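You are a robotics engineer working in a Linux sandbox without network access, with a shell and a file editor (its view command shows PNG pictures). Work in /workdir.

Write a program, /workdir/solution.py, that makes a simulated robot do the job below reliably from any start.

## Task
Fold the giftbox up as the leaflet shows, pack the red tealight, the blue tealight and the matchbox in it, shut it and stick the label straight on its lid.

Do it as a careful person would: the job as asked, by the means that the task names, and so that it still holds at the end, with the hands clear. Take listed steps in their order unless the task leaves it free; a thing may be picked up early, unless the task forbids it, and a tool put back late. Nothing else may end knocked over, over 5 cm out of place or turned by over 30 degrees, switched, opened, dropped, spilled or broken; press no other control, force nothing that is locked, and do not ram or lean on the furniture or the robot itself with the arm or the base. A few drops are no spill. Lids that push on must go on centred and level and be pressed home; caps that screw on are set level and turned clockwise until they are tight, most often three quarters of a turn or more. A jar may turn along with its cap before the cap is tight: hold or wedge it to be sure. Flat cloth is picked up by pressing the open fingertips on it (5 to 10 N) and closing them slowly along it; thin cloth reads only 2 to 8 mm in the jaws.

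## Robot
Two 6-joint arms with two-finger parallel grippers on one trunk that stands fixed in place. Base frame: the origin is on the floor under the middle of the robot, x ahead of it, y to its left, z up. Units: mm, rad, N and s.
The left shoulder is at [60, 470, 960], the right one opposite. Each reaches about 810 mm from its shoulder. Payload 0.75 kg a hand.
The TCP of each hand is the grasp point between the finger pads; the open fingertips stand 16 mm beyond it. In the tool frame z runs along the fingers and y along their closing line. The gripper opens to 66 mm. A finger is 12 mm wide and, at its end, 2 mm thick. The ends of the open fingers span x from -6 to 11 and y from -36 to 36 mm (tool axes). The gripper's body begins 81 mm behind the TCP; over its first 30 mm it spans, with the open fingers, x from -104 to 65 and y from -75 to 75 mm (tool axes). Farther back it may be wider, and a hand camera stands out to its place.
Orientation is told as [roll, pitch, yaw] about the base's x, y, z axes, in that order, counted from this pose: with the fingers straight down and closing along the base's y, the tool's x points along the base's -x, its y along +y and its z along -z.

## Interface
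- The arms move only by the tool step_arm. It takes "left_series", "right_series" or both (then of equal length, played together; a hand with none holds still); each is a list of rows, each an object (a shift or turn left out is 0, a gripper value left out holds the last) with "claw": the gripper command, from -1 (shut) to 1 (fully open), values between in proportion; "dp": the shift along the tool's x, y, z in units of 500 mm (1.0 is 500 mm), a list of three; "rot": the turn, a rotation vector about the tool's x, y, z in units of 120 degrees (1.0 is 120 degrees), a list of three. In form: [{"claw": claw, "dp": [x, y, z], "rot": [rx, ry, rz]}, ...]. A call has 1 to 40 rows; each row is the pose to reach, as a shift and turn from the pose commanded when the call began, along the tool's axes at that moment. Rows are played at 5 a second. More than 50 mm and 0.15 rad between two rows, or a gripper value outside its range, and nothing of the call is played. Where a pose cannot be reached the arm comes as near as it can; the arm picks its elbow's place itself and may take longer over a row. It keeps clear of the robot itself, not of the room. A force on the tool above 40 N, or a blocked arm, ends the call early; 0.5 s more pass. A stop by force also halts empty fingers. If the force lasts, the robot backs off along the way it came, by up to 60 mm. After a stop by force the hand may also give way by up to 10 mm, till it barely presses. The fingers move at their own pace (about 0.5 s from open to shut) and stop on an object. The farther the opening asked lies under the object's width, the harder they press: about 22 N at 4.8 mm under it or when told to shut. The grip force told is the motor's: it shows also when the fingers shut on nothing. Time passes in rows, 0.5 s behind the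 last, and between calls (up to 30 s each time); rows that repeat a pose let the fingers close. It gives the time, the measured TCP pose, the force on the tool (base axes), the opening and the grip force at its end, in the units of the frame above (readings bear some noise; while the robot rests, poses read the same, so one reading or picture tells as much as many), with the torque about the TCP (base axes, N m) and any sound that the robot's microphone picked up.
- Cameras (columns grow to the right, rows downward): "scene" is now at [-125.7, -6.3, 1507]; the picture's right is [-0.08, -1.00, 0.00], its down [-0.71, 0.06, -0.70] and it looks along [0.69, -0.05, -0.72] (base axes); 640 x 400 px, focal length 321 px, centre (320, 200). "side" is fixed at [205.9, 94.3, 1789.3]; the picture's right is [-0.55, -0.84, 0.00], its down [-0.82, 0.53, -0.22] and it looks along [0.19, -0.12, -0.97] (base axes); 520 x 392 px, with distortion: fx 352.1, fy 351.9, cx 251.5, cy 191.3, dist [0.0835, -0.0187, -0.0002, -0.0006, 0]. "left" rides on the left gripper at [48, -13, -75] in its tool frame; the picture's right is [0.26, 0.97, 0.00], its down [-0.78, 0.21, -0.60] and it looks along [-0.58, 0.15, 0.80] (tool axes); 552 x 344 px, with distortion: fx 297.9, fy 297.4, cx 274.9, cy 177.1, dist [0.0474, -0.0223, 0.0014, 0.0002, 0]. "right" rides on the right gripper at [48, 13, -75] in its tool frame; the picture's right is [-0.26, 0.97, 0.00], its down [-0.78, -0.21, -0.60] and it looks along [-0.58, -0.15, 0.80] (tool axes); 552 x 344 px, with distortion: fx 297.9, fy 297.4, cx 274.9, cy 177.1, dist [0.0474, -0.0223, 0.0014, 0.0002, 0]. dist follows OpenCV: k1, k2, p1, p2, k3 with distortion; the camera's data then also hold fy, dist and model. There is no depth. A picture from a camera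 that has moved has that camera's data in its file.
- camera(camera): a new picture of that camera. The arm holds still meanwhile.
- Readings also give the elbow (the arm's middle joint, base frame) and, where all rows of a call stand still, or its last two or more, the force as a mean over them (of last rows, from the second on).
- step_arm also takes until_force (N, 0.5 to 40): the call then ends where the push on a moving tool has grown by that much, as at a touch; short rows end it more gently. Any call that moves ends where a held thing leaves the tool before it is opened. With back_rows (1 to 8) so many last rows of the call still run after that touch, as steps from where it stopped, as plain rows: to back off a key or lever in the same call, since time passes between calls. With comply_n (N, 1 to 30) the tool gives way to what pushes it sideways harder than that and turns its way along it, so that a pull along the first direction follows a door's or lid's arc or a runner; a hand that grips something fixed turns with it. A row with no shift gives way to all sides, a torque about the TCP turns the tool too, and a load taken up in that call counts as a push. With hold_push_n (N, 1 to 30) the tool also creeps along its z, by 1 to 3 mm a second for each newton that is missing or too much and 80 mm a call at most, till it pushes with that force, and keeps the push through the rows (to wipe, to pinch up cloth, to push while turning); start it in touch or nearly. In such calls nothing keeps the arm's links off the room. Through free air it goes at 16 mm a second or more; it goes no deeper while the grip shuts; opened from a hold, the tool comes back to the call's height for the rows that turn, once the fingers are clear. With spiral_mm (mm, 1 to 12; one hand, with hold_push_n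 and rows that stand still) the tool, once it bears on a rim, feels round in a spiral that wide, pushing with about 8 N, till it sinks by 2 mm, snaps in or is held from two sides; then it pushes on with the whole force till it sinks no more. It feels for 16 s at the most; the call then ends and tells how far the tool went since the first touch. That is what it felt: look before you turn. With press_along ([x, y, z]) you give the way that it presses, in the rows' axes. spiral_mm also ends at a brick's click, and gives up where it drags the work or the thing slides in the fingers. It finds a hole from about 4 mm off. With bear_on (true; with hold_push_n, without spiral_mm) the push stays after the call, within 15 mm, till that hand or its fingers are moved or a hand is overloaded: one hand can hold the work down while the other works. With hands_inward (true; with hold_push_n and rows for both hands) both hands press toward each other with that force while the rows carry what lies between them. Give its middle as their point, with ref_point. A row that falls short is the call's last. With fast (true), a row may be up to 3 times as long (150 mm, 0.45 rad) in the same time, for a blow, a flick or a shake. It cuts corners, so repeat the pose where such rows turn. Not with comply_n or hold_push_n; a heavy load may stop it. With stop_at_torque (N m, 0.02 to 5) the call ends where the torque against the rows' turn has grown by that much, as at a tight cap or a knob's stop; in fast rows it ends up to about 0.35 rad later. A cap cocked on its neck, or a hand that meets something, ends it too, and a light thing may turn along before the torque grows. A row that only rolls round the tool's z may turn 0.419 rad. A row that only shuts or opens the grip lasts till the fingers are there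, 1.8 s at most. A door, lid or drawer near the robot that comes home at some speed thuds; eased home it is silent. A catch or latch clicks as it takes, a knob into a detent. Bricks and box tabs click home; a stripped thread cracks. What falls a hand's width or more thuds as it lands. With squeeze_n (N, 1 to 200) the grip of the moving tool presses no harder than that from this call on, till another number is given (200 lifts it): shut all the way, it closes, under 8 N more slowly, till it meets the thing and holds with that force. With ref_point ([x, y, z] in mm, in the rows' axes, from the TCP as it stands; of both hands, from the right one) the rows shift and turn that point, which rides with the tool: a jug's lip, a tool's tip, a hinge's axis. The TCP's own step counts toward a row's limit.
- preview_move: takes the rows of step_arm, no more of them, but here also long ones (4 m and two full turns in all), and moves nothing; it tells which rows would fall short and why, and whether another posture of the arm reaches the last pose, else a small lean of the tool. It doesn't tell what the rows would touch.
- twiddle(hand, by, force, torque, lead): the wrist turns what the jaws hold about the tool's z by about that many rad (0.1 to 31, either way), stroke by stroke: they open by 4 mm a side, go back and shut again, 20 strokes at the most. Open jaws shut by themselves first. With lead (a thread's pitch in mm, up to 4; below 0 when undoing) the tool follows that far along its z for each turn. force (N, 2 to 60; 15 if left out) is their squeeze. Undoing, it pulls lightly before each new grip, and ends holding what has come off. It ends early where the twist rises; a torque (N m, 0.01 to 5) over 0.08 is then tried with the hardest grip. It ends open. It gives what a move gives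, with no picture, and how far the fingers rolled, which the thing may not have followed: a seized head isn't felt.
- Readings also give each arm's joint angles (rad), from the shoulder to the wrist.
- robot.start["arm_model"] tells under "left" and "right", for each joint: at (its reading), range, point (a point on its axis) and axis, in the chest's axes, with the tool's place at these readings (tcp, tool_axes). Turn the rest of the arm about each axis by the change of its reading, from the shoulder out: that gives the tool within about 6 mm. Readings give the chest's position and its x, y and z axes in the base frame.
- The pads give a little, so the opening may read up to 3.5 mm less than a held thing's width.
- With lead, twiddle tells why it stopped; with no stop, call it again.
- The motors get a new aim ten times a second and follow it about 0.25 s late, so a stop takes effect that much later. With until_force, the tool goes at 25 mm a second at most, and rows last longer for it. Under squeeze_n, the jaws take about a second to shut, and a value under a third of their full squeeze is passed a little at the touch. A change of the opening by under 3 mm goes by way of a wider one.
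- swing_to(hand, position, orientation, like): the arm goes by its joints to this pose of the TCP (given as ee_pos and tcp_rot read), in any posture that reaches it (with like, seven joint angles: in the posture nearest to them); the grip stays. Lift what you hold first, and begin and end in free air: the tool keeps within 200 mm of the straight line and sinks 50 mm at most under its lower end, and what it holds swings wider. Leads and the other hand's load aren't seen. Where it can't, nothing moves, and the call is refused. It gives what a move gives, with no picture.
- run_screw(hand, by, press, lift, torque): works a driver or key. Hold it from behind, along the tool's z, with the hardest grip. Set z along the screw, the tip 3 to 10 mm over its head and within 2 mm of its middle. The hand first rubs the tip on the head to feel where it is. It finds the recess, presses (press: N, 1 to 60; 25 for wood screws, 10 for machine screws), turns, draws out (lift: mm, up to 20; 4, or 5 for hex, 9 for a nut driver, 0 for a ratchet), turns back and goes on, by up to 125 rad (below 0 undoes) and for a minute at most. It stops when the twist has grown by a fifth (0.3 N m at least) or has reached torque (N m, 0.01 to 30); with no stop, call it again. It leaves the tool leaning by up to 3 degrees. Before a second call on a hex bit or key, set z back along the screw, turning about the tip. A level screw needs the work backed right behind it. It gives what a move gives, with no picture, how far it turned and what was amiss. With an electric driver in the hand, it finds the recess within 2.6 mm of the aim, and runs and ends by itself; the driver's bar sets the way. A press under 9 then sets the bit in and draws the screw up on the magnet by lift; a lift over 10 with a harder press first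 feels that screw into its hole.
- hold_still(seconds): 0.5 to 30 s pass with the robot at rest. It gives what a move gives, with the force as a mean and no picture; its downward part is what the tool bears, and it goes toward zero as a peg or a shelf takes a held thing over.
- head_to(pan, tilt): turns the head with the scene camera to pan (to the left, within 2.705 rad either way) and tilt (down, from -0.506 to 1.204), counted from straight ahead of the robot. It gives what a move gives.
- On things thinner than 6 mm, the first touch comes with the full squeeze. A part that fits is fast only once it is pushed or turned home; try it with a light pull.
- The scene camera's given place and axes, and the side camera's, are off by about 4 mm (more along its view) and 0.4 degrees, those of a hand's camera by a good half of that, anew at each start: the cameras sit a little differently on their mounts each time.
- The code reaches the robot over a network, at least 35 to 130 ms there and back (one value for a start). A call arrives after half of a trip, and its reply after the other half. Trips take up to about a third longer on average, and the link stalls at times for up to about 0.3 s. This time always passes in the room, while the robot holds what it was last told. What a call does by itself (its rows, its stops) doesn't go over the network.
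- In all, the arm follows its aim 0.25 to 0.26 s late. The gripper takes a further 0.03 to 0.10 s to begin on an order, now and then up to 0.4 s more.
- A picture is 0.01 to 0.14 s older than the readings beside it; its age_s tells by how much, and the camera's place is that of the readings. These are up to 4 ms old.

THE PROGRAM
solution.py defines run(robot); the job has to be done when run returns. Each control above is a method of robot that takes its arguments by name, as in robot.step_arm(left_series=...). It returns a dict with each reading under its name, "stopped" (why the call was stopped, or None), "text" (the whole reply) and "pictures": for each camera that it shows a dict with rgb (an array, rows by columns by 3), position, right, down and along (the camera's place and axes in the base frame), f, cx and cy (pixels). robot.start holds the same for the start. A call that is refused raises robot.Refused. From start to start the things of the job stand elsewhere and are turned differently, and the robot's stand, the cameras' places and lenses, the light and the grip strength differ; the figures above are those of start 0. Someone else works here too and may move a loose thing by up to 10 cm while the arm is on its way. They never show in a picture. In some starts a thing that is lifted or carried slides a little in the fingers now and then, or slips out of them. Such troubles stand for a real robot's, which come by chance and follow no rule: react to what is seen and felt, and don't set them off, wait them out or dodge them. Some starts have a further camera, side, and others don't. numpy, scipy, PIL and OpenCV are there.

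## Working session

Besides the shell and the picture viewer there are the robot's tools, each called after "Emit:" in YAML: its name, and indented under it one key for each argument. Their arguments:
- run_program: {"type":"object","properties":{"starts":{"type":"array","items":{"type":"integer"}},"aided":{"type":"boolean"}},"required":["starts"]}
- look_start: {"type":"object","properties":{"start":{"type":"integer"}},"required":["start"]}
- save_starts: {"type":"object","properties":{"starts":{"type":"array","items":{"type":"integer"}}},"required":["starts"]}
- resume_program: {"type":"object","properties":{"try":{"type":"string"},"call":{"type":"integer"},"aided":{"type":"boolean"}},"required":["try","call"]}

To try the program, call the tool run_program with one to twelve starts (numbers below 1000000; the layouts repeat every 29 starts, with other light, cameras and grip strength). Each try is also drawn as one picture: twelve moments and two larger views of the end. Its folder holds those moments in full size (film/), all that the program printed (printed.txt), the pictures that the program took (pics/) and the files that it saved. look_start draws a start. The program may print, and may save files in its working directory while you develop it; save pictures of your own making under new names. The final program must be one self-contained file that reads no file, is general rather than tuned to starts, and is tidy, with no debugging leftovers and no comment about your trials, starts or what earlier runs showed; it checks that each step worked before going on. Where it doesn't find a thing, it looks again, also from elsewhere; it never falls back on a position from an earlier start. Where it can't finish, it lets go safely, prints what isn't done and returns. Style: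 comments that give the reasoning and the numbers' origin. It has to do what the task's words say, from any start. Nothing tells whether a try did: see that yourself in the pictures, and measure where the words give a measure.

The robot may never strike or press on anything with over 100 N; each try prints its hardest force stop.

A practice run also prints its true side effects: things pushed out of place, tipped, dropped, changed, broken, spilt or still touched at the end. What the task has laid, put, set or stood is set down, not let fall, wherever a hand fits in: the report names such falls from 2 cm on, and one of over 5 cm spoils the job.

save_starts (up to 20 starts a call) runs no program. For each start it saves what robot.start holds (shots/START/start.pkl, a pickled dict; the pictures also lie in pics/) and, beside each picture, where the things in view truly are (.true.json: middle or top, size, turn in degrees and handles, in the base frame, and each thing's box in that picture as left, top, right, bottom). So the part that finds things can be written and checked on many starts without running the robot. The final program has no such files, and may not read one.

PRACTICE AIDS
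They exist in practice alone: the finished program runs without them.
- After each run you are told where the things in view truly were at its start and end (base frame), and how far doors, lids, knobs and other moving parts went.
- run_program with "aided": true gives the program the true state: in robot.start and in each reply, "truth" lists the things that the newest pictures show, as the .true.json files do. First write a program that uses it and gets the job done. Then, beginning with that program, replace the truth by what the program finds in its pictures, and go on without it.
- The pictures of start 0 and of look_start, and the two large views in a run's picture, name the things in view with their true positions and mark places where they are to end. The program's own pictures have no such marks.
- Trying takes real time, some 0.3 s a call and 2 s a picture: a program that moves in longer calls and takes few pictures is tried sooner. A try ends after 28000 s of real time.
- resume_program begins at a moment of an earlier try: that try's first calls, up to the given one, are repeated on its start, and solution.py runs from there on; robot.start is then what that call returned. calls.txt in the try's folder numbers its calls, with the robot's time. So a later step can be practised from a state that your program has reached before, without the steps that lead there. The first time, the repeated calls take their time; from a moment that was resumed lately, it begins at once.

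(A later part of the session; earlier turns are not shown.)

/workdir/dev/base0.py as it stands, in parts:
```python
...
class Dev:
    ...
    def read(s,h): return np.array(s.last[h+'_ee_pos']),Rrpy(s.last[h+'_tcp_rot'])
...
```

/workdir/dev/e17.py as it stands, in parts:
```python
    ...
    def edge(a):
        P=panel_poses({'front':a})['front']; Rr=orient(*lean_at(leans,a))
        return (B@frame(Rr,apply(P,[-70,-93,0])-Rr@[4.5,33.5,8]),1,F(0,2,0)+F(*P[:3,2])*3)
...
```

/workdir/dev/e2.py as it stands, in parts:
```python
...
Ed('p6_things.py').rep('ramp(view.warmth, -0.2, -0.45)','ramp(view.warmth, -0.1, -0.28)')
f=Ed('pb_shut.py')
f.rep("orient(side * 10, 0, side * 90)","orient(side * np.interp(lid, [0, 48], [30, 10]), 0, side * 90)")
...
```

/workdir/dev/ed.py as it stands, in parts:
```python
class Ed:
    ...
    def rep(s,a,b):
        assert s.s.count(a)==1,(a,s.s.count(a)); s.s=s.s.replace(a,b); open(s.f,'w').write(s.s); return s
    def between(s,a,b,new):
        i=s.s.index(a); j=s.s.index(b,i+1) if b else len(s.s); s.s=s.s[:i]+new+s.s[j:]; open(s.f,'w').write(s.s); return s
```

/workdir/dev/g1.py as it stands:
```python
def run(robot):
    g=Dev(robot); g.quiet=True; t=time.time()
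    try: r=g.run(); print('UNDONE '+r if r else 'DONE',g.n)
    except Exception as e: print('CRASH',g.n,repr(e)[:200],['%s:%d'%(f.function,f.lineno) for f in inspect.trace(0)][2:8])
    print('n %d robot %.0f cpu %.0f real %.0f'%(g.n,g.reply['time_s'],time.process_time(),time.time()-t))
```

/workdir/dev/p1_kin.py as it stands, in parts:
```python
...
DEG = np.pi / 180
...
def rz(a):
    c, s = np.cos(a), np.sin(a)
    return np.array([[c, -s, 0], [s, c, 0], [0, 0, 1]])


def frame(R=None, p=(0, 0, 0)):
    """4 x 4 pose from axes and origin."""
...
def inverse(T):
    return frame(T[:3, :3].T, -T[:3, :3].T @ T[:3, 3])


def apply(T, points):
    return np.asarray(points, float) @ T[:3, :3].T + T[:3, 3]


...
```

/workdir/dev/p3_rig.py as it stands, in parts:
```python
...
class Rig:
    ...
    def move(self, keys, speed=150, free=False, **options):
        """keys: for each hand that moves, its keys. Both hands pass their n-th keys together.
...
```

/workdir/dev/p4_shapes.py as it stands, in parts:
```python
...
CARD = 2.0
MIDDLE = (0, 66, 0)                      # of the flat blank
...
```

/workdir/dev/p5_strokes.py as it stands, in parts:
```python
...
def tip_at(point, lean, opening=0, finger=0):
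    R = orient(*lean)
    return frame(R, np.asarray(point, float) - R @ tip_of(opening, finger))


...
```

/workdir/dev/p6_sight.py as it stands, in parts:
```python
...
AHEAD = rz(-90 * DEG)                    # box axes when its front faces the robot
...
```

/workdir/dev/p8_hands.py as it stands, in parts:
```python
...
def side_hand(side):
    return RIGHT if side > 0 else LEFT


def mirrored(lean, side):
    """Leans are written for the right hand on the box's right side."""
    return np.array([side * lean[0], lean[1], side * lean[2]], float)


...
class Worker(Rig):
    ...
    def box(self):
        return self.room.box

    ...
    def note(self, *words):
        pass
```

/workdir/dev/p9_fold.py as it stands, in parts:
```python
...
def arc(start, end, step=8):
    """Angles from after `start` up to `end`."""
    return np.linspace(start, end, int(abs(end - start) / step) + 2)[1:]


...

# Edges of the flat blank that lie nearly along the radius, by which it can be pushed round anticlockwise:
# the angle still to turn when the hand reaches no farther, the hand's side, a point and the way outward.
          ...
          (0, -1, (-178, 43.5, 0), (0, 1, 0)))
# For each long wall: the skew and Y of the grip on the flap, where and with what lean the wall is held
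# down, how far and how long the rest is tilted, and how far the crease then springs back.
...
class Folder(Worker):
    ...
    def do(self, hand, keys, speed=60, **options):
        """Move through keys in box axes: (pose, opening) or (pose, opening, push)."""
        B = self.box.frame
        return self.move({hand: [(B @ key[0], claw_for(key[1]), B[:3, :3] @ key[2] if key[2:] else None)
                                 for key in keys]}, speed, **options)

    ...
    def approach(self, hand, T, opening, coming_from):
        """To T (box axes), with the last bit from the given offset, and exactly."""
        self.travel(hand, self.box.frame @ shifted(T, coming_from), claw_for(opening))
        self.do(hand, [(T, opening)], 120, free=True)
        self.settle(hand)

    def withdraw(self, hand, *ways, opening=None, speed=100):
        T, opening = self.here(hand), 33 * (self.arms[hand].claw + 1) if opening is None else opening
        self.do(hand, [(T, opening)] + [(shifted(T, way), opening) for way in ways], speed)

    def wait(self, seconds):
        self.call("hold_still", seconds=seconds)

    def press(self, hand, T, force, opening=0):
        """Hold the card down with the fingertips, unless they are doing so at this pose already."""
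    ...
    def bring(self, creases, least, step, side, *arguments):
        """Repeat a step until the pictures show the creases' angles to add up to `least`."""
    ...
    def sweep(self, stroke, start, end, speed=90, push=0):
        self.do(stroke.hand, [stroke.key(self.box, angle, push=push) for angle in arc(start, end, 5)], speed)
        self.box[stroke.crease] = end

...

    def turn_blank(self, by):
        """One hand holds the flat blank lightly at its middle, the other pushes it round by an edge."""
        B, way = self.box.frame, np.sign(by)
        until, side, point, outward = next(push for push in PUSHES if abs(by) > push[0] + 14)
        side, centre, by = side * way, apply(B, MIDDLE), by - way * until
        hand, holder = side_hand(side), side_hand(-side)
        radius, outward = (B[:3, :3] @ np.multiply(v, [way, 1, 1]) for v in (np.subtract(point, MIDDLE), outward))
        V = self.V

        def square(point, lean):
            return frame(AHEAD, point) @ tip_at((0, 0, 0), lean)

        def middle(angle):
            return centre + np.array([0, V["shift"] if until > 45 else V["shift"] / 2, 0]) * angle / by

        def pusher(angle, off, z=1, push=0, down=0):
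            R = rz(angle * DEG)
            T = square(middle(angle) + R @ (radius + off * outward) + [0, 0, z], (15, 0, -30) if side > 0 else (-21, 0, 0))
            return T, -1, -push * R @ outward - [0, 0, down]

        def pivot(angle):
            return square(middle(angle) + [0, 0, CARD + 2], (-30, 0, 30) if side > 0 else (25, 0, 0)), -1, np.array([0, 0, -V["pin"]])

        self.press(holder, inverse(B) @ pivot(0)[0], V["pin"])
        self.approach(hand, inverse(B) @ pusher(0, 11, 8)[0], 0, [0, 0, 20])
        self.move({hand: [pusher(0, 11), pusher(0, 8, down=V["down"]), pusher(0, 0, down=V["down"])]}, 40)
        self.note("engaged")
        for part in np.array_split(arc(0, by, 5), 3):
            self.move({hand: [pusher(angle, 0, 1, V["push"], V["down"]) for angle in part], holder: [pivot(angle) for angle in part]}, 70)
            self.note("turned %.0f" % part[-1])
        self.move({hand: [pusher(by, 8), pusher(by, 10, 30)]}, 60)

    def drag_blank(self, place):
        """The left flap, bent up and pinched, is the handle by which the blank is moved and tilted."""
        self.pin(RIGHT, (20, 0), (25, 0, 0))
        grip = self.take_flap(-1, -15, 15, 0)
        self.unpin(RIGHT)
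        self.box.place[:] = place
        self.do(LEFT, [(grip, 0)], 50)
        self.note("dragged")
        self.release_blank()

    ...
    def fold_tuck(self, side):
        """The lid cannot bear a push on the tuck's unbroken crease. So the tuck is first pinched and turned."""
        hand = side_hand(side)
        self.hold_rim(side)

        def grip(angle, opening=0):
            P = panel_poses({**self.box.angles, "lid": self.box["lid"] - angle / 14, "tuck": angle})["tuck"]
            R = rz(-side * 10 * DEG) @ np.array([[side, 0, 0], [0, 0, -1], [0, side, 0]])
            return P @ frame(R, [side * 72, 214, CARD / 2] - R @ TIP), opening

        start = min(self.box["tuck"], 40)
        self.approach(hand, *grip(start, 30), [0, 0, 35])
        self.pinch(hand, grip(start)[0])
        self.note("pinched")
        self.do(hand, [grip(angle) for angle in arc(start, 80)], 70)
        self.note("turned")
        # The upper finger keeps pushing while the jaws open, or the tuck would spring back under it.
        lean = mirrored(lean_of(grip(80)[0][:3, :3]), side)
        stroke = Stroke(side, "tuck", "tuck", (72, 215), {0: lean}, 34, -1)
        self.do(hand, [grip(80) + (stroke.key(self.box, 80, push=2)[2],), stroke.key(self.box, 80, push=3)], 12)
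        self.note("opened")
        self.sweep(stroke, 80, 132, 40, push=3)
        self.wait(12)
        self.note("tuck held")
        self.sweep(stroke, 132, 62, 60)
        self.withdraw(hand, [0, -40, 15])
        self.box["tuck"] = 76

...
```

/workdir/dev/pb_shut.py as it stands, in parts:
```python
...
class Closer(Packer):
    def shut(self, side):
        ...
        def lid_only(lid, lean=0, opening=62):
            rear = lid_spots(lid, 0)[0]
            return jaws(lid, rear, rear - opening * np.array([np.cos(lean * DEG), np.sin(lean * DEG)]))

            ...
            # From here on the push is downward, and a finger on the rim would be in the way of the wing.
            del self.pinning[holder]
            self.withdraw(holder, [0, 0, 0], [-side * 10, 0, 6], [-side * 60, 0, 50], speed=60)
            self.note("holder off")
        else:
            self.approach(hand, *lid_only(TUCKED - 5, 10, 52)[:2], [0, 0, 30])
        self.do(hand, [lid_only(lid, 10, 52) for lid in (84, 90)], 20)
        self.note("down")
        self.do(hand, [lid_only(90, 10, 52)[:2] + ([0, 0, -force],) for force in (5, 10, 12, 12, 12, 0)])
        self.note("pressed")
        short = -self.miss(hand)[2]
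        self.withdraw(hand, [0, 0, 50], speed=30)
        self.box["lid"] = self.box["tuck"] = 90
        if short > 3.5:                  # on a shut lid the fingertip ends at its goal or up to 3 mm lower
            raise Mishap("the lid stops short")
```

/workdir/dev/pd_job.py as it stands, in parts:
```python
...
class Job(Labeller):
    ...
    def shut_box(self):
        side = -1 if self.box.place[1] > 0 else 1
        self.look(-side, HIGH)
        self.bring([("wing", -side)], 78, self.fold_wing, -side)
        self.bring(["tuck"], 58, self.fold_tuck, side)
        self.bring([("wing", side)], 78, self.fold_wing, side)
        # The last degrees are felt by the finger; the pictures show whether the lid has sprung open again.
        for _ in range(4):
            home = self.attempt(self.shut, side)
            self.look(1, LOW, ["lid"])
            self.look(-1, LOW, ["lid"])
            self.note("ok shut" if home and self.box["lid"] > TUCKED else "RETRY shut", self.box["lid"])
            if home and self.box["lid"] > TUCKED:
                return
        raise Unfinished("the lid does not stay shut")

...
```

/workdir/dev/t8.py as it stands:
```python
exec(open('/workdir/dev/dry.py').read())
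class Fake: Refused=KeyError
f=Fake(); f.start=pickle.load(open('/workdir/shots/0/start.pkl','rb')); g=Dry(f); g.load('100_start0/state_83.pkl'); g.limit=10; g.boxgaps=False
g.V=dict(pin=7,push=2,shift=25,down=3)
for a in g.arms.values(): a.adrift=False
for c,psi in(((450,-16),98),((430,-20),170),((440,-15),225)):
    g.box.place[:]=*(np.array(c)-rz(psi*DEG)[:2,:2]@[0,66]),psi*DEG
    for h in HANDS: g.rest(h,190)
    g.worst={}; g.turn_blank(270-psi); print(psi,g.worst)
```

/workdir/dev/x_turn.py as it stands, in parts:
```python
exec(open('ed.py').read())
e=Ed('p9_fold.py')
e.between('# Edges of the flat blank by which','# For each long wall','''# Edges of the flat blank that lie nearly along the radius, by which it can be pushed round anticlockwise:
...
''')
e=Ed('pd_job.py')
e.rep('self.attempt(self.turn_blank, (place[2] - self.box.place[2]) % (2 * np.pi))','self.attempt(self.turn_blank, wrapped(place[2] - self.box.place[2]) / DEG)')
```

```bash
cd /workdir/dev; cat > x_turn2.py <<'E'
exec(open('ed.py').read())
e=Ed('p9_fold.py')
e.between('# Edges of the flat blank that lie nearly','# For each long wall','''# The flat blank is pushed round anticlockwise by edges that lie nearly along the radius. For each: the
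# angle left to turn where the hand's reach ends, the hand's side and lean, a point of the edge, the way
# outward, and how far the other hand leads the middle against the push, as the soft arms yield to it.
PUSHES = ((90, -1, (-21, 0, 0), (178, -43.5, 0), (0, -1, 0), (0, 28, 0)),
          (34, 1, (15, 0, -30), (133, 111.5, 0), (0.77, -0.64, 0), (-10, 18, 0)),
          (-6, -1, (-24, -14, 0), (-178, 43.5, 0), (0, 1, 0), (10, 10, 0)))
''')
e.between('    def turn_blank(self, by):','    def drag_blank','''    def turn_blank(self, by):
        """One hand holds the flat blank lightly at its middle, the other pushes it round by an edge."""
        B, way = self.box.frame, np.sign(by)
        until, side, lean, point, outward, lead = next(push for push in PUSHES if abs(by) > push[0] + 16)
        hand, holder, by = side_hand(way * side), side_hand(-way * side), by - way * until
        radius, outward = (B[:3, :3] @ np.multiply(v, [way, 1, 1]) for v in (np.subtract(point, MIDDLE), outward))

        def beside_middle(angle, offset, lean):
            middle = apply(B, MIDDLE) + np.multiply(lead, [1, way, 1]) * angle / by
            return frame(AHEAD, middle + offset) @ tip_at((0, 0, 0), mirrored(lean, way))

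        def pusher(angle, off=0, z=1, push=0, down=0):
            R = rz(angle * DEG)
            return beside_middle(angle, R @ (radius + off * outward) + [0, 0, z], lean), -1, -push * R @ outward - [0, 0, down]

        def pivot(angle):
            return beside_middle(angle, [0, 0, CARD + 2], (-30, 0, 30) if side > 0 else (25, 0, 0)), -1, np.array([0, 0, -8])

        self.press(holder, inverse(B) @ pivot(0)[0], 8)
        self.approach(hand, inverse(B) @ pusher(0, 11, 8)[0], 0, [0, 0, 20])
        # 3 N keep the fingertip on the board, below the card's top; sliding there takes 2 N.
        self.move({hand: [pusher(0, 11), pusher(0, 8, down=3), pusher(0, down=3)]}, 40)
        self.move({hand: [pusher(angle, push=2, down=3) for angle in arc(0, by, 5)],
                   holder: [pivot(angle) for angle in arc(0, by, 5)]}, 70)
        self.note("turned")
        self.move({hand: [pusher(by, 8), pusher(by, 10, 30)]}, 60)

''')
e.rep('''        self.sweep(stroke, 80, 132, 40, push=3)
        self.wait(12)
        self.note("tuck held")
        self.sweep(stroke, 132, 62, 60)
        self.withdraw(hand, [0, -40, 15])
        self.box["tuck"] = 76''','''        # It is to rest some 20 degrees short of square: its pressure on the front wall is all that holds the lid.
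        self.sweep(stroke, 80, 120, 40, push=3)
        self.wait(12)
        self.note("tuck held")
        self.sweep(stroke, 120, 54, 60)
        self.withdraw(hand, [0, -40, 15])
        self.box["tuck"] = 67''')
e=Ed('pd_job.py')
e.rep('self.bring(["tuck"], 58,','self.bring(["tuck"], 55,')
e=Ed('pb_shut.py')
e.rep('''for force in (5, 10, 12, 12, 12, 0)])
        self.note("pressed")
''','''for force in (5, 10, 12, 12)])
        self.wait(20)                    # the lid's crease sets, and springs back less
        self.do(hand, [lid_only(90, 10, 52)[:2] + ([0, 0, -force],) for force in (12, 0)])
        self.note("pressed")
''')
E
python3 x_turn2.py; sed -i 's/^g.V=.*//; s/((450,-16),98),((430,-20),170),((440,-15),225)/((450,-16),98),((430,-30),165),((445,-10),172),((465,-25),221),((445,0),226)/; s/g.turn_blank(270-psi)/g.attempt(g.turn_blank,270-psi)/' t8.py; ./mk.sh g1.py; python3 t8.py; cat p1_kin.py p2_arm.py
```

```text
98 {}
165 {('turn_blank:191', 'r', 'feeder'): np.float32(9.469254)}
172 {('turn_blank:191', 'r', 'feeder'): np.float32(9.74939)}
221 {('turn_blank:191', 'l', 'strain'): np.float64(4.6409388749474765)}
226 {('turn_blank:191', 'l', 'strain'): np.float64(2.304961292892629), ('turn_blank:194', 'l', 'strain'): np.float64(3.2580251478397866)}
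import contextlib
import re

import cv2
import numpy as np
from scipy import ndimage
from scipy.spatial import ConvexHull
from scipy.spatial.transform import Rotation

DEG = np.pi / 180
LEFT, RIGHT = "left", "right"
HANDS = (LEFT, RIGHT)


# ---------------------------------------------------------------- rigid motions

def turn(v):
    """Rotation matrix of a rotation vector."""
    return cv2.Rodrigues(np.asarray(v, float))[0]


def turn_of(R):
    """Rotation vector of a rotation matrix."""
    return Rotation.from_matrix(R).as_rotvec()


def rx(a):
    c, s = np.cos(a), np.sin(a)
    return np.array([[1, 0, 0], [0, c, -s], [0, s, c]])


def ry(a):
    c, s = np.cos(a), np.sin(a)
    return np.array([[c, 0, s], [0, 1, 0], [-s, 0, c]])


def rz(a):
    c, s = np.cos(a), np.sin(a)
    return np.array([[c, -s, 0], [s, c, 0], [0, 0, 1]])


def frame(R=None, p=(0, 0, 0)):
    """4 x 4 pose from axes and origin."""
    T = np.eye(4)
    if R is not None:
        T[:3, :3] = R
    T[:3, 3] = p
    return T


def inverse(T):
    return frame(T[:3, :3].T, -T[:3, :3].T @ T[:3, 3])


def apply(T, points):
    return np.asarray(points, float) @ T[:3, :3].T + T[:3, 3]


def shifted(T, d):
    return frame(T[:3, :3], T[:3, 3] + d)


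def heading(T):
    """Where a frame's x axis points, seen from above."""
    return np.arctan2(T[1, 0], T[0, 0])


def wrapped(angle):
    return (angle + np.pi) % (2 * np.pi) - np.pi


def unit(v):
    v = np.asarray(v, float)
    return v / np.linalg.norm(v)


# ---------------------------------------------------------------- the arms' geometry
# Link lengths and joint directions are those of robot.start["arm_model"].

DOWN = np.diag([-1.0, 1.0, -1.0])        # tool axes at roll = pitch = yaw = 0
FLANGE = np.array([[0, 0, 1.0], [0, 1, 0], [-1, 0, 0]])
MIRROR = {LEFT: -1, RIGHT: 1}            # the left arm counts joints 1, 4 and 6 the other way
UPPER_ARM = np.array([60.0, 0, 300])
FOREARM, WRIST_TO_TCP = 300.0, 199.7
JOINT_MIN = np.array([-3.05, -1.81, 0.04, -3.05, -1.83, -3.05])
JOINT_MAX = np.array([3.05, 1.22, 3.10, 3.05, 2.19, 3.05])


def shoulder(hand):
    return np.array([60.0, -470.0 * MIRROR[hand], 960.0])


def links(hand, q):
    """Elbow, wrist, the six joint axes and the tool's axes at the joint angles q."""
    s = MIRROR[hand]
    R = rz(s * q[0]) @ ry(q[1])
    elbow = shoulder(hand) + R @ UPPER_ARM
    R = R @ ry(q[2] - np.pi / 2)
    wrist = elbow + FOREARM * R[:, 0]
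    axes = [np.array([0, 0, s]), R[:, 1], R[:, 1], s * R[:, 0]]
    R = R @ rx(s * q[3]) @ ry(q[4])
    axes += [R[:, 1], s * R[:, 0]]
    return elbow, wrist, np.array(axes), R @ rx(s * q[5]) @ FLANGE


def forward(hand, q):
    _, wrist, _, R = links(hand, q)
    return frame(R, wrist + WRIST_TO_TCP * R[:, 2])


def joints_for(hand, T):
    """Joint angles (elbow up, wrist bent down) for a tool pose; stretched out if it is too far."""
    s = MIRROR[hand]
    w = T[:3, 3] - WRIST_TO_TCP * T[:3, 2] - shoulder(hand)
    heading, r = np.arctan2(w[1], w[0]), np.hypot(w[0], w[1])
    d, upper = np.hypot(r, w[2]), np.linalg.norm(UPPER_ARM)
    rise = np.arctan2(w[2], r) + np.arccos(min(1, (upper ** 2 + d ** 2 - FOREARM ** 2) / (2 * upper * d)))
    q2 = np.pi / 2 - rise - np.arctan2(UPPER_ARM[0], UPPER_ARM[2])
    slope = np.arctan2(w[2] - upper * np.sin(rise), r - upper * np.cos(rise))
    M = (rz(heading) @ ry(-slope)).T @ T[:3, :3] @ FLANGE.T
    return np.array([s * heading, q2, np.pi / 2 - slope - q2, s * np.arctan2(M[1, 0], -M[2, 0]),
                     np.arccos(np.clip(M[0, 0], -1, 1)), s * np.arctan2(M[0, 1], M[0, 2])])


def gravity_torque(hand, q):
    """Torque (N m) of the arm's own weight at each joint, from rough link masses (kg)."""
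    elbow, wrist, axes, R = links(hand, q)
    base = shoulder(hand)
    masses = np.array([0.8, 0.32, 0.41, 0.12, 0.6])
    centres = np.array([base + 0.7 * (elbow - base), elbow + 0.35 * (wrist - elbow),
                        elbow + 0.87 * (wrist - elbow), wrist + 45 * R[:, 2],
                        wrist + 105 * R[:, 2] - 12 * R[:, 0]])
    torque = np.zeros(6)
    for j, pivot in ((1, base), (2, elbow), (3, wrist), (4, wrist), (5, wrist)):
        lever = masses[j - 1:] @ (centres[j - 1:] - pivot)
        torque[j] = 9.81e-3 * (lever[0] * axes[j, 1] - lever[1] * axes[j, 0])
    return torque


# ---------------------------------------------------------------- true poses and motion

TIP = np.array([3.8, 0.0, 16.0])         # middle of the shut fingertips' end, in tool axes


class Arm:
    """One arm: where it truly is, and what to command so that it truly gets somewhere.

    `error` says how the real arm differs from its readings: six joint zeros (rad), the shift
    (mm) and tilt (rad) of its foot, and the turn and shift of the camera on its mount.
    SPREAD is the size to expect of each.
    The motors lag their command by a sag under gravity and by a band of friction against the
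    way they last moved; both are added to the command, and trimmed from what is read.
    """

    SPREAD = np.r_[[3 * DEG] * 6, [10] * 3, [0.4 * DEG] * 2, [0.25 * DEG] * 3, 1.5, 1.5, 3.5]
    SAG = np.array([0, 0.16, 0.16, 0.8, 0.35, 0]) * DEG          # per N m
    GIVE = np.array([0.5, 0.15, 0.15, 0.65, 0.2, 1.5]) * DEG   # per N m of a load on the tool
    BAND = np.array([0.29, 0.62, 0.40, 0.10, 0.10, 0.22]) * DEG
    REVERSAL = 0.08 * DEG                # travel over which the friction is taken to turn round

    def __init__(self, hand):
        self.hand = hand
        self.error = np.zeros(len(self.SPREAD))
        self.mount = None                # the camera's nominal pose in tool axes
        self.band = self.BAND.copy()
        self.trim = np.zeros(6)
        self.drag = np.zeros(6)          # -1 to 1: which way each joint was last driven
        self.q = self.read = self.command = self.goal = None
        self.adrift = True               # the commanded pose is known only roughly
        self.opening, self.claw = 66.0, 1.0
        self.force, self.push = np.zeros(3), np.zeros(3)

    def take(self, reply):
        axes = Rotation.from_euler("xyz", reply[self.hand + "_tcp_rot"]).as_matrix() @ DOWN
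        self.read = frame(axes, reply[self.hand + "_ee_pos"])
        self.q = joints_for(self.hand, self.read)
        self.opening = reply[self.hand + "_opening"]
        self.force = np.array(reply.get(self.hand + "_mean force", reply[self.hand + "_contact_force"]))

    @property
    def foot(self):
        R, base = turn([*self.error[9:11], 0]), shoulder(self.hand)
        return frame(R, base - R @ base + self.error[6:9])

    def pose_at(self, q):
        return self.foot @ forward(self.hand, q + self.error[:6])

    @property
    def pose(self):
        return self.pose_at(self.q)

    def camera_at(self, q):
        return self.pose_at(q) @ self.mount @ frame(turn(self.error[11:14]), self.error[14:17])

    def reading_for(self, T):
        """The joint readings at which the tool truly has the pose T."""
        return joints_for(self.hand, inverse(self.foot) @ T) - self.error[:6]

    @contextlib.contextmanager
    def relearning(self):
        """While `error` changes, the goal stays with the joints."""
        reading = self.reading_for(self.goal)
        yield
        self.goal = self.pose_at(reading)

    def command_for(self, q, push=(0, 0, 0)):
        """The pose to command so that the joints read q while the fingertips push with `push` (N)."""
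        elbow, wrist, axes, R = links(self.hand, q)
        levers = wrist + (WRIST_TO_TCP + TIP[2]) * R[:, 2] - np.array([shoulder(self.hand)] * 2 + [elbow] + [wrist] * 3)
        torque = np.cross(axes, levers) @ np.asarray(push, float) / 1000
        return forward(self.hand, q - self.SAG * gravity_torque(self.hand, q) + self.GIVE * torque
                       + self.trim + self.band * self.drag)

    def commands(self, path, boost=0):
        """The commands that take the tool through a path of (true pose, claw, push)."""
        commands, before = [], self.q
        for T, _, push in path:
            q = self.reading_for(T)
            self.drag = np.clip(self.drag + (q - before) / self.REVERSAL, -1, 1)
            before = q
            commands.append(self.command_for(q + boost, push))
        return commands

    def row(self, command, claw):
        step = inverse(self.command) @ command
        return {"dp": (step[:3, 3] / 500).tolist(), "rot": (turn_of(step[:3, :3]) / (120 * DEG)).tolist(),
                "claw": float(claw)}

    def learn(self, moved):
        """After a move through free air, put a little of what is left over into trim and band.

        A joint scatters by 0.2 degrees from move to move. Far more means that the robot has
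        changed the commanded pose by itself, as it does after an overload.
        """
        miss = self.reading_for(self.goal) - self.q
        if np.abs(miss * [1, 1, 1, 0.6, 0.8, 0.5]).max() > 0.85 * DEG:
            self.adrift = True
        elif not self.adrift:
            sure = (np.abs(moved) > 0.3 * DEG) & (np.abs(self.drag) > 0.99) & (moved * self.drag > 0)
            self.trim += 0.1 * miss * sure
            self.band = np.clip(self.band + 0.08 * miss * self.drag * sure, 0.6 * self.BAND, 1.5 * self.BAND)
```

```bash
cd /workdir/dev; cat p6_sight.py; sed -n 1,142p p6_things.py
```

```text
# ---------------------------------------------------------------- seeing

MAT = 748.0                              # height of the green board's top over the floor
AHEAD = rz(-90 * DEG)                    # box axes when its front faces the robot


def camera_pose(picture):
    axes = Rotation.from_matrix(np.array([picture["right"], picture["down"], picture["along"]]).T)
    return frame(axes.as_matrix(), picture["position"])


def ramp(values, start, end):
    return np.clip((values - start) / (end - start), 0, 1)


def sample(image, uv, border=0):
    """An image's values at the pixel positions uv (rows by columns by 2)."""
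    return cv2.remap(image, uv.astype(np.float32), None, cv2.INTER_LINEAR, borderValue=border)


class View:
    """One picture, sorted by colour. `place()` gives the camera's pose by the present calibration.

    log(R B / G^2) hardly changes with light or colour cast: it is 0.35 on the pink card, -0.6 on
    the green mat, 1.3 on the red tealight and 0 on all that is white, grey or black.
    """

    def __init__(self, picture, place):
        self.place, self.slopes = place, {}
        self.lens = np.array([picture["f"], picture.get("fy", picture["f"])])
        self.centre = np.array([picture["cx"], picture["cy"]])
        self.dist = np.array(picture.get("dist", np.zeros(5)), float)
        self.rgb = cv2.GaussianBlur(picture["rgb"].astype(np.float32), (0, 0), 0.7)
        red, green, blue = np.log(self.rgb + 3).transpose(2, 0, 1)
        self.magenta, self.warmth = red + blue - 2 * green, red - blue
        least = np.interp(self.rgb[..., 0], [235, 250], [0.17, 0.06])                   # overexposed card pales
        self.card = (self.magenta > least) & (self.magenta < 0.8) & (self.rgb[..., 0] > 80)
        self.blind = (self.rgb.max(2) < 95) & (self.magenta > -0.25) & ~self.card       # robot, feeder
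        self.mat = self.magenta < -0.3
        # What each pixel says for (1) or against the box showing there; the box has white flowers, but no green.
        self.says = np.where(self.card, 1, np.where(self.mat, -1, -0.3 * ~self.blind)).astype(np.float32)
        self.pale = (ramp(self.rgb[..., 1], 110, 135) * (np.abs(self.magenta) < 0.22) * (np.abs(self.warmth - 0.1) < 0.35)
                     * ~self.card)                                                      # table, label, matchbox

    def pixels(self, points):
        """Where points, given in the camera's axes, show in the picture."""
        x, y = np.moveaxis(np.clip(points[..., :2] / np.maximum(points[..., 2:], 1), -1.6, 1.6), -1, 0)
        k1, k2, p1, p2, k3 = self.dist
        r = np.minimum(x * x + y * y, 1.6)                  # the lens model holds within the picture only
        gain = 1 + r * (k1 + r * (k2 + r * k3))
        return np.stack([x * gain + 2 * p1 * x * y + p2 * (r + 2 * x * x),
                         y * gain + 2 * p2 * x * y + p1 * (r + 2 * y * y)], -1) * self.lens + self.centre

    def project(self, points):
        return self.pixels(apply(inverse(self.place()), points))

    def rays(self, uv):
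        flat = cv2.undistortPoints(((uv - self.centre) / self.lens).reshape(-1, 1, 2), np.eye(3), self.dist)
        return np.c_[flat[:, 0], np.ones(len(flat))]

    def hide(self, solid):
        """Disregard what a convex solid (corners in the camera's axes) covers."""
        points = np.vstack([np.linspace(a, b, 8) for a in solid for b in solid])
        uv = self.pixels(points[points[:, 2] > 8])
        mask = cv2.fillConvexPoly(np.zeros(self.card.shape, np.uint8), cv2.convexHull(uv.astype(np.int32)), 1)
        mask = (cv2.dilate(mask, np.ones((13, 13), np.uint8)) > 0) & (self.rgb.max(2) < 125)
        self.blind |= mask
        self.card &= ~mask
        self.says[mask] = 0

    def find_edges(self, uv, normal, reach, fits, channel=0):
        """From each point, the way along its normal to the nearest edge that `fits` (nan if none).

        `fits` is given a function that samples an image so many pixels beyond the candidates.
        """
        steps = np.arange(-reach - 1, reach + 2)
        line = uv[:, None] + steps[:, None] * normal[:, None]
        if channel not in self.slopes:
            self.slopes[channel] = np.dstack([cv2.Sobel(self.rgb[..., channel], cv2.CV_32F, 1 - k, k) / 8 for k in (0, 1)])
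        slope = sample(self.slopes[channel], line)
        across = np.abs((slope * normal[:, None]).sum(2))
        good = (across > 0.8 * np.linalg.norm(slope, axis=2)) & (across > 1.5 + 0.012 * sample(self.rgb, line)[..., channel])
        good &= fits(lambda image, by, border=0: sample(image.astype(np.float32), line + by * normal[:, None], border))
        before, peak, after = across[:, :-2], across[:, 1:-1], across[:, 2:]
        good = good[:, 1:-1] & (peak > before) & (peak >= after)
        good &= peak > 0.4 * ndimage.maximum_filter1d(peak * good, 9, axis=1)
        exact = steps[1:-1] + 0.5 * (before - after) / np.minimum(before - 2 * peak + after, -1e-6)
        best = np.where(good, np.abs(exact), np.inf).argmin(1)
        rows = np.arange(len(uv))
        return np.where(good[rows, best], exact[rows, best], np.nan)

    def sight_planes(self, uv, normal):
        """Normals of the planes through the camera and the edges that run through uv."""
        planes = np.cross(self.rays(uv), self.rays(uv + normal @ [[0, 1], [-1, 0]]))
        return planes * self.lens[0] / np.linalg.norm(planes[:, :2], axis=1)[:, None]


def rim_samples():
    """Points 4 mm apart on all panels' rims: the panel's number, the point, the way outward."""
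    rows = []
    for number, (_, _, _, outline) in enumerate(PANELS.values()):
        corners = np.array(outline, float)
        for a, b in zip(corners, np.roll(corners, -1, 0)):
            count = int(np.linalg.norm(b - a) / 4)
            outward = unit([b[1] - a[1], a[0] - b[0]]) if count else np.zeros(2)
            outward *= np.sign(outward @ (a - corners.mean(0)))
            rows += [(number, *(a + (b - a) * (k + 0.5) / count), *outward) for k in range(count)]
    rows = np.array(rows)
    x, y = np.abs(rows[:, 1]), rows[:, 2]
    rows = rows[~((x < 13) & (y < -90)) & ~((x > 210) & (np.abs(y) < 13))]       # the thumb notch, the tabs
    flat = np.zeros(len(rows))
    return rows[:, 0].astype(int), np.c_[rows[:, 1:3], flat], np.c_[rows[:, 3:5], flat]


NAMES = list(PANELS)
RIM_PANEL, RIM_POINT, RIM_OUTWARD = rim_samples()
COARSE_OUTLINES = [np.insert(along_outline(panel[3], 25), 2, CARD / 2, 1) for panel in PANELS.values()]
PANEL_SIDES = [ConvexHull(panel[3]).equations for panel in PANELS.values()]


class Box:
    """The giftbox as last seen: `place` (x, y, yaw) on the mat and the angles of its creases."""

    def __init__(self, place):
        self.place = np.array(place, float)
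        self.folds = np.zeros(len(NAMES))

    def __getitem__(self, name):
        return self.folds[NAMES.index(name)]

    def __setitem__(self, name, angle):
        self.folds[NAMES.index(name)] = angle

    @property
    def angles(self):
        return dict(zip(NAMES, self.folds))

    @property
    def frame(self):
        return frame(rz(self.place[2]), [*self.place[:2], MAT])

    def poses(self):
        return np.array(list(panel_poses(self.angles, self.frame).values()))

    def edges(self, view):
        """Rim points that the view can show: panel, point, pixel, normal, and if card lies behind."""
        poses = inverse(view.place()) @ self.poses()
        R, origin = poses[RIM_PANEL, :3, :3], poses[RIM_PANEL, :3, 3]
        point, outward = np.einsum("nij,nj->ni", R, RIM_POINT) + origin, np.einsum("nij,nj->ni", R, RIM_OUTWARD)
        along = np.cross(R[:, :, 2], outward)
        aside = np.cross(along, point)
        aside *= (np.sign((aside * outward).sum(1) + 1e-9) / np.linalg.norm(aside, axis=1))[:, None]
        # Of the card's two faces, the one whose rim shows farther out makes the edge.
        upper = CARD * ((aside * R[:, :, 2]).sum(1) > 0)[:, None]
        point = point + upper * R[:, :, 2]
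        uv = view.pixels(point)
        normal = (view.pixels(point + along) - uv) @ [[0, 1], [-1, 0]]
        length = np.linalg.norm(normal, axis=1)
        normal *= (np.sign(((view.pixels(point + aside) - uv) * normal).sum(1)) / np.maximum(length, 1e-9))[:, None]
        beyond = point + 2.5 * aside
        first = np.full(len(point), np.inf)                 # depth of the first card on the ray just beyond the rim
        for pose, sides in zip(poses, PANEL_SIDES):
            eye, ray = -pose[:3, 3] @ pose[:3, :3], beyond @ pose[:3, :3]
            share = (CARD / 2 - eye[2]) / np.where(np.abs(ray[:, 2]) < 1e-6, 1e-6, ray[:, 2])
            hit = ((eye[:2] + share[:, None] * ray[:, :2]) @ sides[:, :2].T + sides[:, 2]).max(1) < 0.5
            flush = np.abs(eye[2] + point @ pose[:3, 2] - CARD / 2) < 4      # the card runs on: no edge shows
            first = np.where(hit & (share > 0), np.minimum(first, share * point[:, 2] * ~flush), first)
        keep = (point[:, 2] > 30) & (first > point[:, 2] + 9) & (length * point[:, 2] > 0.25 * view.lens[0])
        keep &= (uv > 5).all(1) & (uv < np.array(view.card.shape[::-1]) - 6).all(1)
        return RIM_PANEL[keep], (RIM_POINT + upper * [0, 0, 1])[keep], uv[keep], normal[keep], np.isfinite(first[keep])

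    def cover(self, view):
        """The card-coloured area (mm2) within the box's outline in a picture, less the area that is not."""
        poses, mask = inverse(view.place()) @ self.poses(), np.zeros(view.card.shape, np.uint8)
        for pose, outline in zip(poses, COARSE_OUTLINES):
            points = apply(pose, outline)
            if (points[:, 2] > 20).sum() > 2:
                cv2.fillPoly(mask, [np.rint(8 * view.pixels(points[points[:, 2] > 20])).astype(np.int32)], 1, shift=3)
        return cv2.sumElems(view.says * mask)[0] * (np.linalg.norm(poses[0, :3, 3]) / view.lens[0]) ** 2

    def match(self, view, reach):
        """Pair the rim points with edges in the picture."""
        panel, point, uv, normal, backed = self.edges(view)
        if not len(uv):
            return Match(view, panel, point, point, np.zeros(0), np.zeros(0))

        def fits(at):
            return ((at(view.card, -2.5) > 0.6) & (at(view.blind, 3, 1) < 0.3)
                    & ((at(view.card, 2.5) > 0.5) == backed[:, None]))

        way = view.find_edges(uv, normal, reach, fits)
        hidden = sample(view.blind.astype(np.float32), uv[:, None] + np.array([[-3], [3]]) * normal[:, None]).max(1) > 0.3
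        # Card against card shows only by shading, and by either face's rim: it counts for less.
        weight = np.where(backed, 0.3, 1.0)
        planes = view.sight_planes(uv + np.nan_to_num(way)[:, None] * normal, normal)
        return Match(view, panel, point, planes, weight * np.isfinite(way), weight * ~hidden)


class Match:
    """Model points and the planes of sight that they should lie in."""

    def __init__(self, view, panel, point, planes, weight, expected):
        self.view, self.panel, self.point, self.planes = view, panel, point, planes
        self.weight, self.expected = weight, expected

    def misses(self, poses):
        """In pixels."""
        poses = (inverse(self.view.place()) @ poses)[self.panel]
        seen = np.einsum("nij,nj->ni", poses[:, :3, :3], self.point) + poses[:, :3, 3]
        return (seen * self.planes).sum(1) / seen[:, 2]


def fit(model, views, unknowns, reaches=(20, 12, 6, 4, 3)):
    """Adjust unknowns until the model's edges lie on the pictures' edges.

    An unknown is (array, expected value, spread); the array is changed in place, except where
    the spread is 0. Returns the last matches.
    """
    free = [(array, k, mean[k], spread[k]) for array, mean, spread in unknowns for k in np.flatnonzero(spread)]
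    for reach in reaches:
        matches = [model.match(view, reach) for view in views]
        # Neighbouring points share their errors, so ten of them count as one of 1 px.
        weight = np.concatenate([match.weight for match in matches]) / 10

        def misses():
            poses = model.poses()
            return np.concatenate([match.misses(poses) for match in matches])

        miss, slopes = misses(), []
        for array, k, _, spread in free:
            array[k] += 0.01 * spread
            slopes.append((misses() - miss) / 0.01)
            array[k] -= 0.01 * spread
        slopes = np.array(slopes)
        off, step = np.array([(array[k] - mean) / spread for array, k, mean, spread in free]), np.zeros(len(free))
        for scale in np.array([1, 0.5, 0.3, 0.3]) * reach:
            weighted = slopes * weight / (1 + ((miss + step @ slopes) / scale) ** 2)
            step = -np.linalg.solve(weighted @ slopes.T + np.eye(len(free)), weighted @ miss + off)
        for (array, k, _, spread), change in zip(free, step):
            array[k] += change * spread
    return matches


def agreement(model, matches, within=1.5):
    """The share of the edges that should show which do show where the model has them."""
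    poses = model.poses()
    found = sum((match.weight * (np.abs(match.misses(poses)) < within)).sum() for match in matches)
    return found / max(sum(match.expected.sum() for match in matches), 10)


def merit(box, views):
    """How well the pictures bear the model out, in rim points; 100 mm2 of area count as one."""
    poses, total = box.poses(), 0
    for view in views:
        match = box.match(view, 3)
        total += match.weight @ np.maximum(0, 1 - (match.misses(poses) / 2.5) ** 2) - 0.5 * match.expected.sum()
        total += box.cover(view) / 100
    return total


def crease_states():
    """Groups of creases, each with the states from which a search for its angles sets out."""
    groups = {(name,): np.arange(low, high, step)[:, None] for name, low, high, step in (
        ("back", 0, 130, 10), ("front", 0, 130, 14), ("lid", -5, 100, 10), ("tuck", 0, 120, 16))}
    for s in (-1, 1):
        groups.update({((name, s),): np.arange(-40, 125, 16)[:, None] for name in ("front ear", "back ear", "wing")})
        groups[("outer", s), ("top", s), ("inner", s)] = np.array([
            (0, 0, 0), (5, 12, 5), (3, 30, 8), (10, 55, 20), (25, 30, 10), (42, 32, 8), (55, 40, 15), (52, 55, 42),
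            (70, 65, 45), (85, 75, 70), (90, 90, 90)])
    return groups


CREASE_STATES = crease_states()


def locate(box, views, doubtful=()):
    """Bring the model up to date from pictures. Returns the agreement.

    Creases that are `doubtful`, or whose panels do not show where they should, are sought over
    their whole range; another state is believed only if it is clearly better than the expected one.
    """
    def refine(names, reaches):
        spread = np.array([12.0 if name in names else 4.0 * (name != "floor") for name in NAMES])
        return fit(box, views, [(box.place, box.place.copy(), np.array([6, 6, 2.5 * DEG])),
                                (box.folds, box.folds.copy(), spread)], reaches)

    expected = box.place.copy(), box.folds.copy()
    matches = refine(doubtful, (12, 7, 4, 3))
    if agreement(box, matches) < 0.6:
        first = merit(box, views), box.place.copy(), box.folds.copy()
        box.place[:], box.folds[:] = expected
        slide(box, views[0])
        refine(doubtful, (25, 12, 7, 4, 3))
        if merit(box, views) < first[0]:
            _, box.place[:], box.folds[:] = first
    for names, states in CREASE_STATES.items():
        numbers, poses = [NAMES.index(name) for name in names], box.poses()
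        shown, due = 0, 0
        for view in views:
            match = box.match(view, 3)
            own = np.isin(match.panel, numbers)
            shown, due = shown + match.weight @ (own & (np.abs(match.misses(poses)) < 2)), due + match.expected @ own
        if not set(names) & set(doubtful) and shown > 0.5 * due - 3:
            continue
        best = merit(box, views) + 8, box.folds.copy()
        for state in states:
            box.folds[numbers] = state
            fit(box, views, [(box.folds, box.folds.copy(), 8.0 * np.isin(range(len(NAMES)), numbers))], (9, 4))
            best = max(best, (merit(box, views), box.folds.copy()), key=lambda choice: choice[0])
        box.folds[:] = best[1]
    return agreement(box, refine((), (5, 3)))


def slide(box, view):
    """Seek a box that has been moved: slide and turn its shape over the card-coloured part of a picture."""
    points = np.vstack([apply(pose, PANEL_POINTS[name]) for name, pose in panel_poses(box.angles).items()])
    points = points[np.unique(np.floor(points / 22), axis=0, return_index=True)[1]]
    shifts = np.stack(np.meshgrid(*[np.arange(-120, 121, 6)] * 2, [0]), -1).reshape(-1, 1, 3)
    says, best = cv2.GaussianBlur(view.says, (0, 0), 1.5), (-np.inf, None)
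    for by in np.arange(-30, 31, 5) * DEG:
        scores = sample(says, view.project(apply(box.frame @ frame(rz(by)), points) + shifts)).mean(1)
        if scores.max() > best[0]:
            best = scores.max(), box.place + [*shifts[scores.argmax(), 0, :2], by]
    box.place[:] = best[1]


def from_above(view, image, height, x, y, border=0):
    """An image laid on the level plane at `height`: rows follow the base's x, columns its y."""
    grid = np.stack(np.meshgrid(x, y, [height], indexing="ij"), -1)[:, :, 0]
    return sample(image.astype(np.float32), view.project(grid), border)


def find_blank(view):
    """The flat blank, by sliding its shape over the card-coloured part of the table, or None."""
    cell = 4.0
    x, y = np.arange(0, 900, cell), np.arange(-600, 600, cell)
    seen = from_above(view, np.where(view.card, 1, np.where(view.blind, 0, -1)), MAT + CARD, x, y)
    best = (0, None)
    for yaw in np.arange(-180, 180, 4) * DEG:
        shape = np.zeros((141, 141), np.float32)
        for _, _, _, outline in PANELS.values():
            cv2.fillConvexPoly(shape, np.rint(np.array(outline) @ rz(yaw)[1::-1, :2].T / cell + 70).astype(np.int32), 1)
        scores = cv2.matchTemplate(seen, 2 * shape - cv2.dilate(shape, np.ones((9, 9))), cv2.TM_CCORR) / shape.sum()
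        row, column = np.unravel_index(scores.argmax(), scores.shape)
        if scores.max() > best[0]:
            best = (scores.max(), (x[row + 70], y[column + 70], yaw))
    if best[0] < 0.6:
        return None
    box = Box(best[1])
    fit(box, [view], [(box.place, box.place.copy(), np.array([10, 10, 5 * DEG]))], (6, 4, 3, 2))
    return box


def hand_view(arm, picture):
    q = arm.q.copy()
    view = View(picture, lambda: arm.camera_at(q))
    finger = np.maximum(FINGER.corners, [-99, -99, -55]) + [0, arm.opening / 2, 0]
    for side in (1, -1):
        view.hide(apply(inverse(arm.mount), finger * [1, side, 1]))
    return view


def camera_mount(hand, reply):
    """The hand camera's pose in tool axes, as the robot tells it."""
    axes = Rotation.from_euler("xyz", reply[hand + "_tcp_rot"]).as_matrix() @ DOWN
    return frame(axes.T @ camera_pose(reply["pictures"][hand])[:3, :3], [47.8, 12.8 * MIRROR[hand], -74.4])


# ---------------------------------------------------------------- the small things

RED, BLUE, MATCHBOX, LABEL = "red tealight", "blue tealight", "matchbox", "label"
TABLE = MAT - 8                          # the board is 8 mm thick
FEEDER = 75.0                            # height of the label on its feeder
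# Sizes and print (mm) are measured in the pictures. A print is a line that runs 3 mm within the rim,
# and some patches (middle, half size, redness): the flower and the words.
SIZES = {RED: (55, 55, 22), BLUE: (55, 55, 22), MATCHBOX: (36, 53, 16), LABEL: (75, 62, 0)}
PRINTS = {MATCHBOX: ((5.5, 0, 5.3, 5.3, 1.3), (-8.5, 0, 3, 20.5, 1)),
          LABEL: ((0, -18, 4.5, 4.5, 0.8), (0, 7.5, 24, 3.5, 1), (0, -6, 24, 1.3, 0.6))}


class Thing:
    """`place` is the middle of its underside and its yaw."""

    def __init__(self, name, place):
        self.name, self.place = name, np.array(place, float)
        self.round = name not in PRINTS
        self.width, self.length, self.height = SIZES[name]
        self.opening = min(66, self.width + 18)
        angles = np.arange(0, 360, 10) * DEG
        x, y = self.width / 2, self.length / 2
        self.outline = x * np.c_[np.cos(angles), np.sin(angles)] if self.round else along_outline(both_sides([(x, -y), (x, y)]), 4)

    @property
    def frame(self):
        return frame(rz(self.place[3]), self.place[:3])

    def jaw_yaws(self):
        return np.arange(0, 360, 15) * DEG if self.round else self.place[3] + np.array([0, np.pi])

    def grip(self, lean):
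        """The tool's pose in the thing's axes, with the pads at half its height."""
        R = orient(*lean)
        return frame(R, [0, 0, self.height / 2] - R @ (TIP - [0, 0, 3]))

    def shell(self):
        return apply(self.frame, np.vstack([np.c_[share * self.outline, np.full(len(self.outline), z)] for share, z in
                                            ((1, 2), (1, self.height / 2), (1, self.height), (0.5, self.height))]))

    def likeness(self, view):
        """How much each pixel has the colour of the thing's top. The tealights' sides are dark."""
        if self.name == RED:
            return ramp(view.magenta, 0.55, 1.0) * ramp(view.rgb[..., 0], 90, 140)
        if self.name == BLUE:
            return ramp(view.warmth, -0.1, -0.28) * ramp(view.rgb[..., 2], 90, 140)
        return view.pale

    def pattern(self, yaw, cell):
        """Seen from above: the top, a band round it, and the print's redness."""
        half = int((np.hypot(self.width, self.length) / 2 + 6) / cell)
        steps = np.arange(-4 * half - 1.5, 4 * half + 2) * cell / 4
        x, y = np.moveaxis(np.dstack(np.meshgrid(steps, steps, indexing="ij")) @ rz(yaw)[:2, :2], 2, 0)
        beyond = (np.hypot(x, y) - self.width / 2 if self.round
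                  else np.maximum(np.abs(x) - self.width / 2, np.abs(y) - self.length / 2))
        ink = 0.8 * (np.abs(beyond + 3) < 0.4)
        for a, b, across, along, redness in PRINTS.get(self.name, ()):
            ink += redness * ((np.abs(x - a) < across) & (np.abs(y - b) < along))
        return [cv2.resize(layer.astype(np.float32), None, fx=0.25, fy=0.25, interpolation=cv2.INTER_AREA)
                for layer in (beyond < 0, (beyond > 0) & (beyond < 6), beyond < -1.5, ink)]

    def seek(self, view, plane, reach, cell, yaws, allowed=None):
        """Slide the top's pattern over a plane, up to `reach` from its origin: (score, frame of the top).

        The right colour with another one round it scores 1. In cells finer than 3 mm the print
        adds up to 1.5 more; it alone tells the matchbox from the white table.
        """
        yaws = [0] if self.round else yaws
        patterns = [self.pattern(yaw, cell) for yaw in yaws]
        rim = len(patterns[0][0]) // 2
        steps = np.arange(-int(reach / cell) - rim, int(reach / cell) + rim + 1) * cell
        points = apply(plane, np.stack(np.meshgrid(steps, steps, [0], indexing="ij"), -1)[:, :, 0])
        uv, points = view.project(points), points[rim:-rim, rim:-rim]
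        like = sample(self.likeness(view).astype(np.float32), uv)
        red = cv2.GaussianBlur(sample(np.clip((view.magenta + view.warmth) / 2, -0.05, 0.4), uv), (0, 0), 0.8)
        barred, best = 0 if allowed is None else 9 * ~allowed(points), (-np.inf, None)
        for yaw, (top, band, inner, ink) in zip(yaws, patterns):
            scores = cv2.matchTemplate(like, top / top.sum() - 0.5 * band / band.sum(), cv2.TM_CCORR) - barred
            if not self.round and cell < 3:
                inner, ink = inner / inner.sum(), cv2.GaussianBlur(ink, (0, 0), 0.8)
                ink -= (ink * inner).sum()
                both, mean, square = [cv2.matchTemplate(image, weights, cv2.TM_CCORR) for image, weights in
                                      ((red, inner * ink), (red, inner), (red * red, inner))]
                scores += 1.5 * both / np.sqrt((np.abs(square - mean ** 2) + 0.015 ** 2) * (inner * ink * ink).sum())
            if scores.max() > best[0]:
                best = scores.max(), frame(plane[:3, :3] @ rz(yaw), points.reshape(-1, 3)[scores.argmax()])
        return best

    def spot(self, view, plane, reach, turned=180, ground=None):
        """The frame of the top as a hand's camera shows it, or None.

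        `turned` is how far it may have turned, and `ground` tells the height of what it stands on.
        """
        _, top = self.seek(view, plane, reach, 2, np.arange(-turned, turned + 1, 10) * DEG)
        if ground is not None:
            eye, middle = view.place()[:3, 3], top[:3, 3]
            top[:3, 3] = eye + (middle - eye) * (ground(middle) + self.height - eye[2]) / (middle[2] - eye[2])
        score, top = self.seek(view, top, 5, 1, np.arange(-8, 9, 2) * DEG)
        self.score = score
        return top if score > (0.55 if self.round else 1.42) else None      # elsewhere the best are 0.2 and 1.35


class Label(Thing):
    """The label may also be tilted: `nudge` is the shift and turn of its plane from `base`."""

    def __init__(self, base):
        super().__init__(LABEL, np.zeros(4))
        self.base, self.nudge = base, np.zeros(6)

    @property
    def frame(self):
        return self.base @ frame(turn(self.nudge[3:]), self.nudge[:3])

    def poses(self):
        return self.frame[None]

    def feeder(self):
        """Points on the feeder that the label lies on, and on the label itself."""
        F = frame(rz(heading(self.frame)), [*self.frame[:2, 3], MAT])
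        return apply(F, np.vstack([shell((-60, 60), (-7, 111), (0, FEEDER)), shell((-38, 38), (-31, 0), (70, 77))]))

    def match(self, view, reach):
        point = np.c_[self.outline, np.zeros(len(self.outline))]
        uv = view.project(apply(self.frame, point))
        normal = (np.roll(uv, -1, 0) - np.roll(uv, 1, 0)) @ [[0, 1], [-1, 0]]
        normal *= (np.sign(((uv - uv.mean(0)) * normal).sum(1)) / np.linalg.norm(normal, axis=1))[:, None]
        way = view.find_edges(uv, normal, reach, lambda at: (at(view.pale, -2.5) > 0.6) & (at(view.pale, 3, 1) < 0.4), 1)
        planes, all_of = view.sight_planes(uv + np.nan_to_num(way)[:, None] * normal, normal), np.ones(len(uv))
        return Match(view, np.zeros(len(uv), int), point, planes, 3.0 * np.isfinite(way), 3 * all_of)

    def find(self, views, reach, tilt):
        """Seek it up to `reach` mm aside and with a `tilt` of about so many degrees. Returns whether it is there."""
        top = self.spot(views[0], self.frame, reach, 30)
        if top is None:
            return False
        self.base, self.nudge = top, np.zeros(6)
        spread = np.r_[6, 6, 4, np.array([tilt, tilt, 4]) * DEG]
        return agreement(self, fit(self, views, [(self.nudge, np.zeros(6), spread)], (14, 8, 5, 3))) > 0.3
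```

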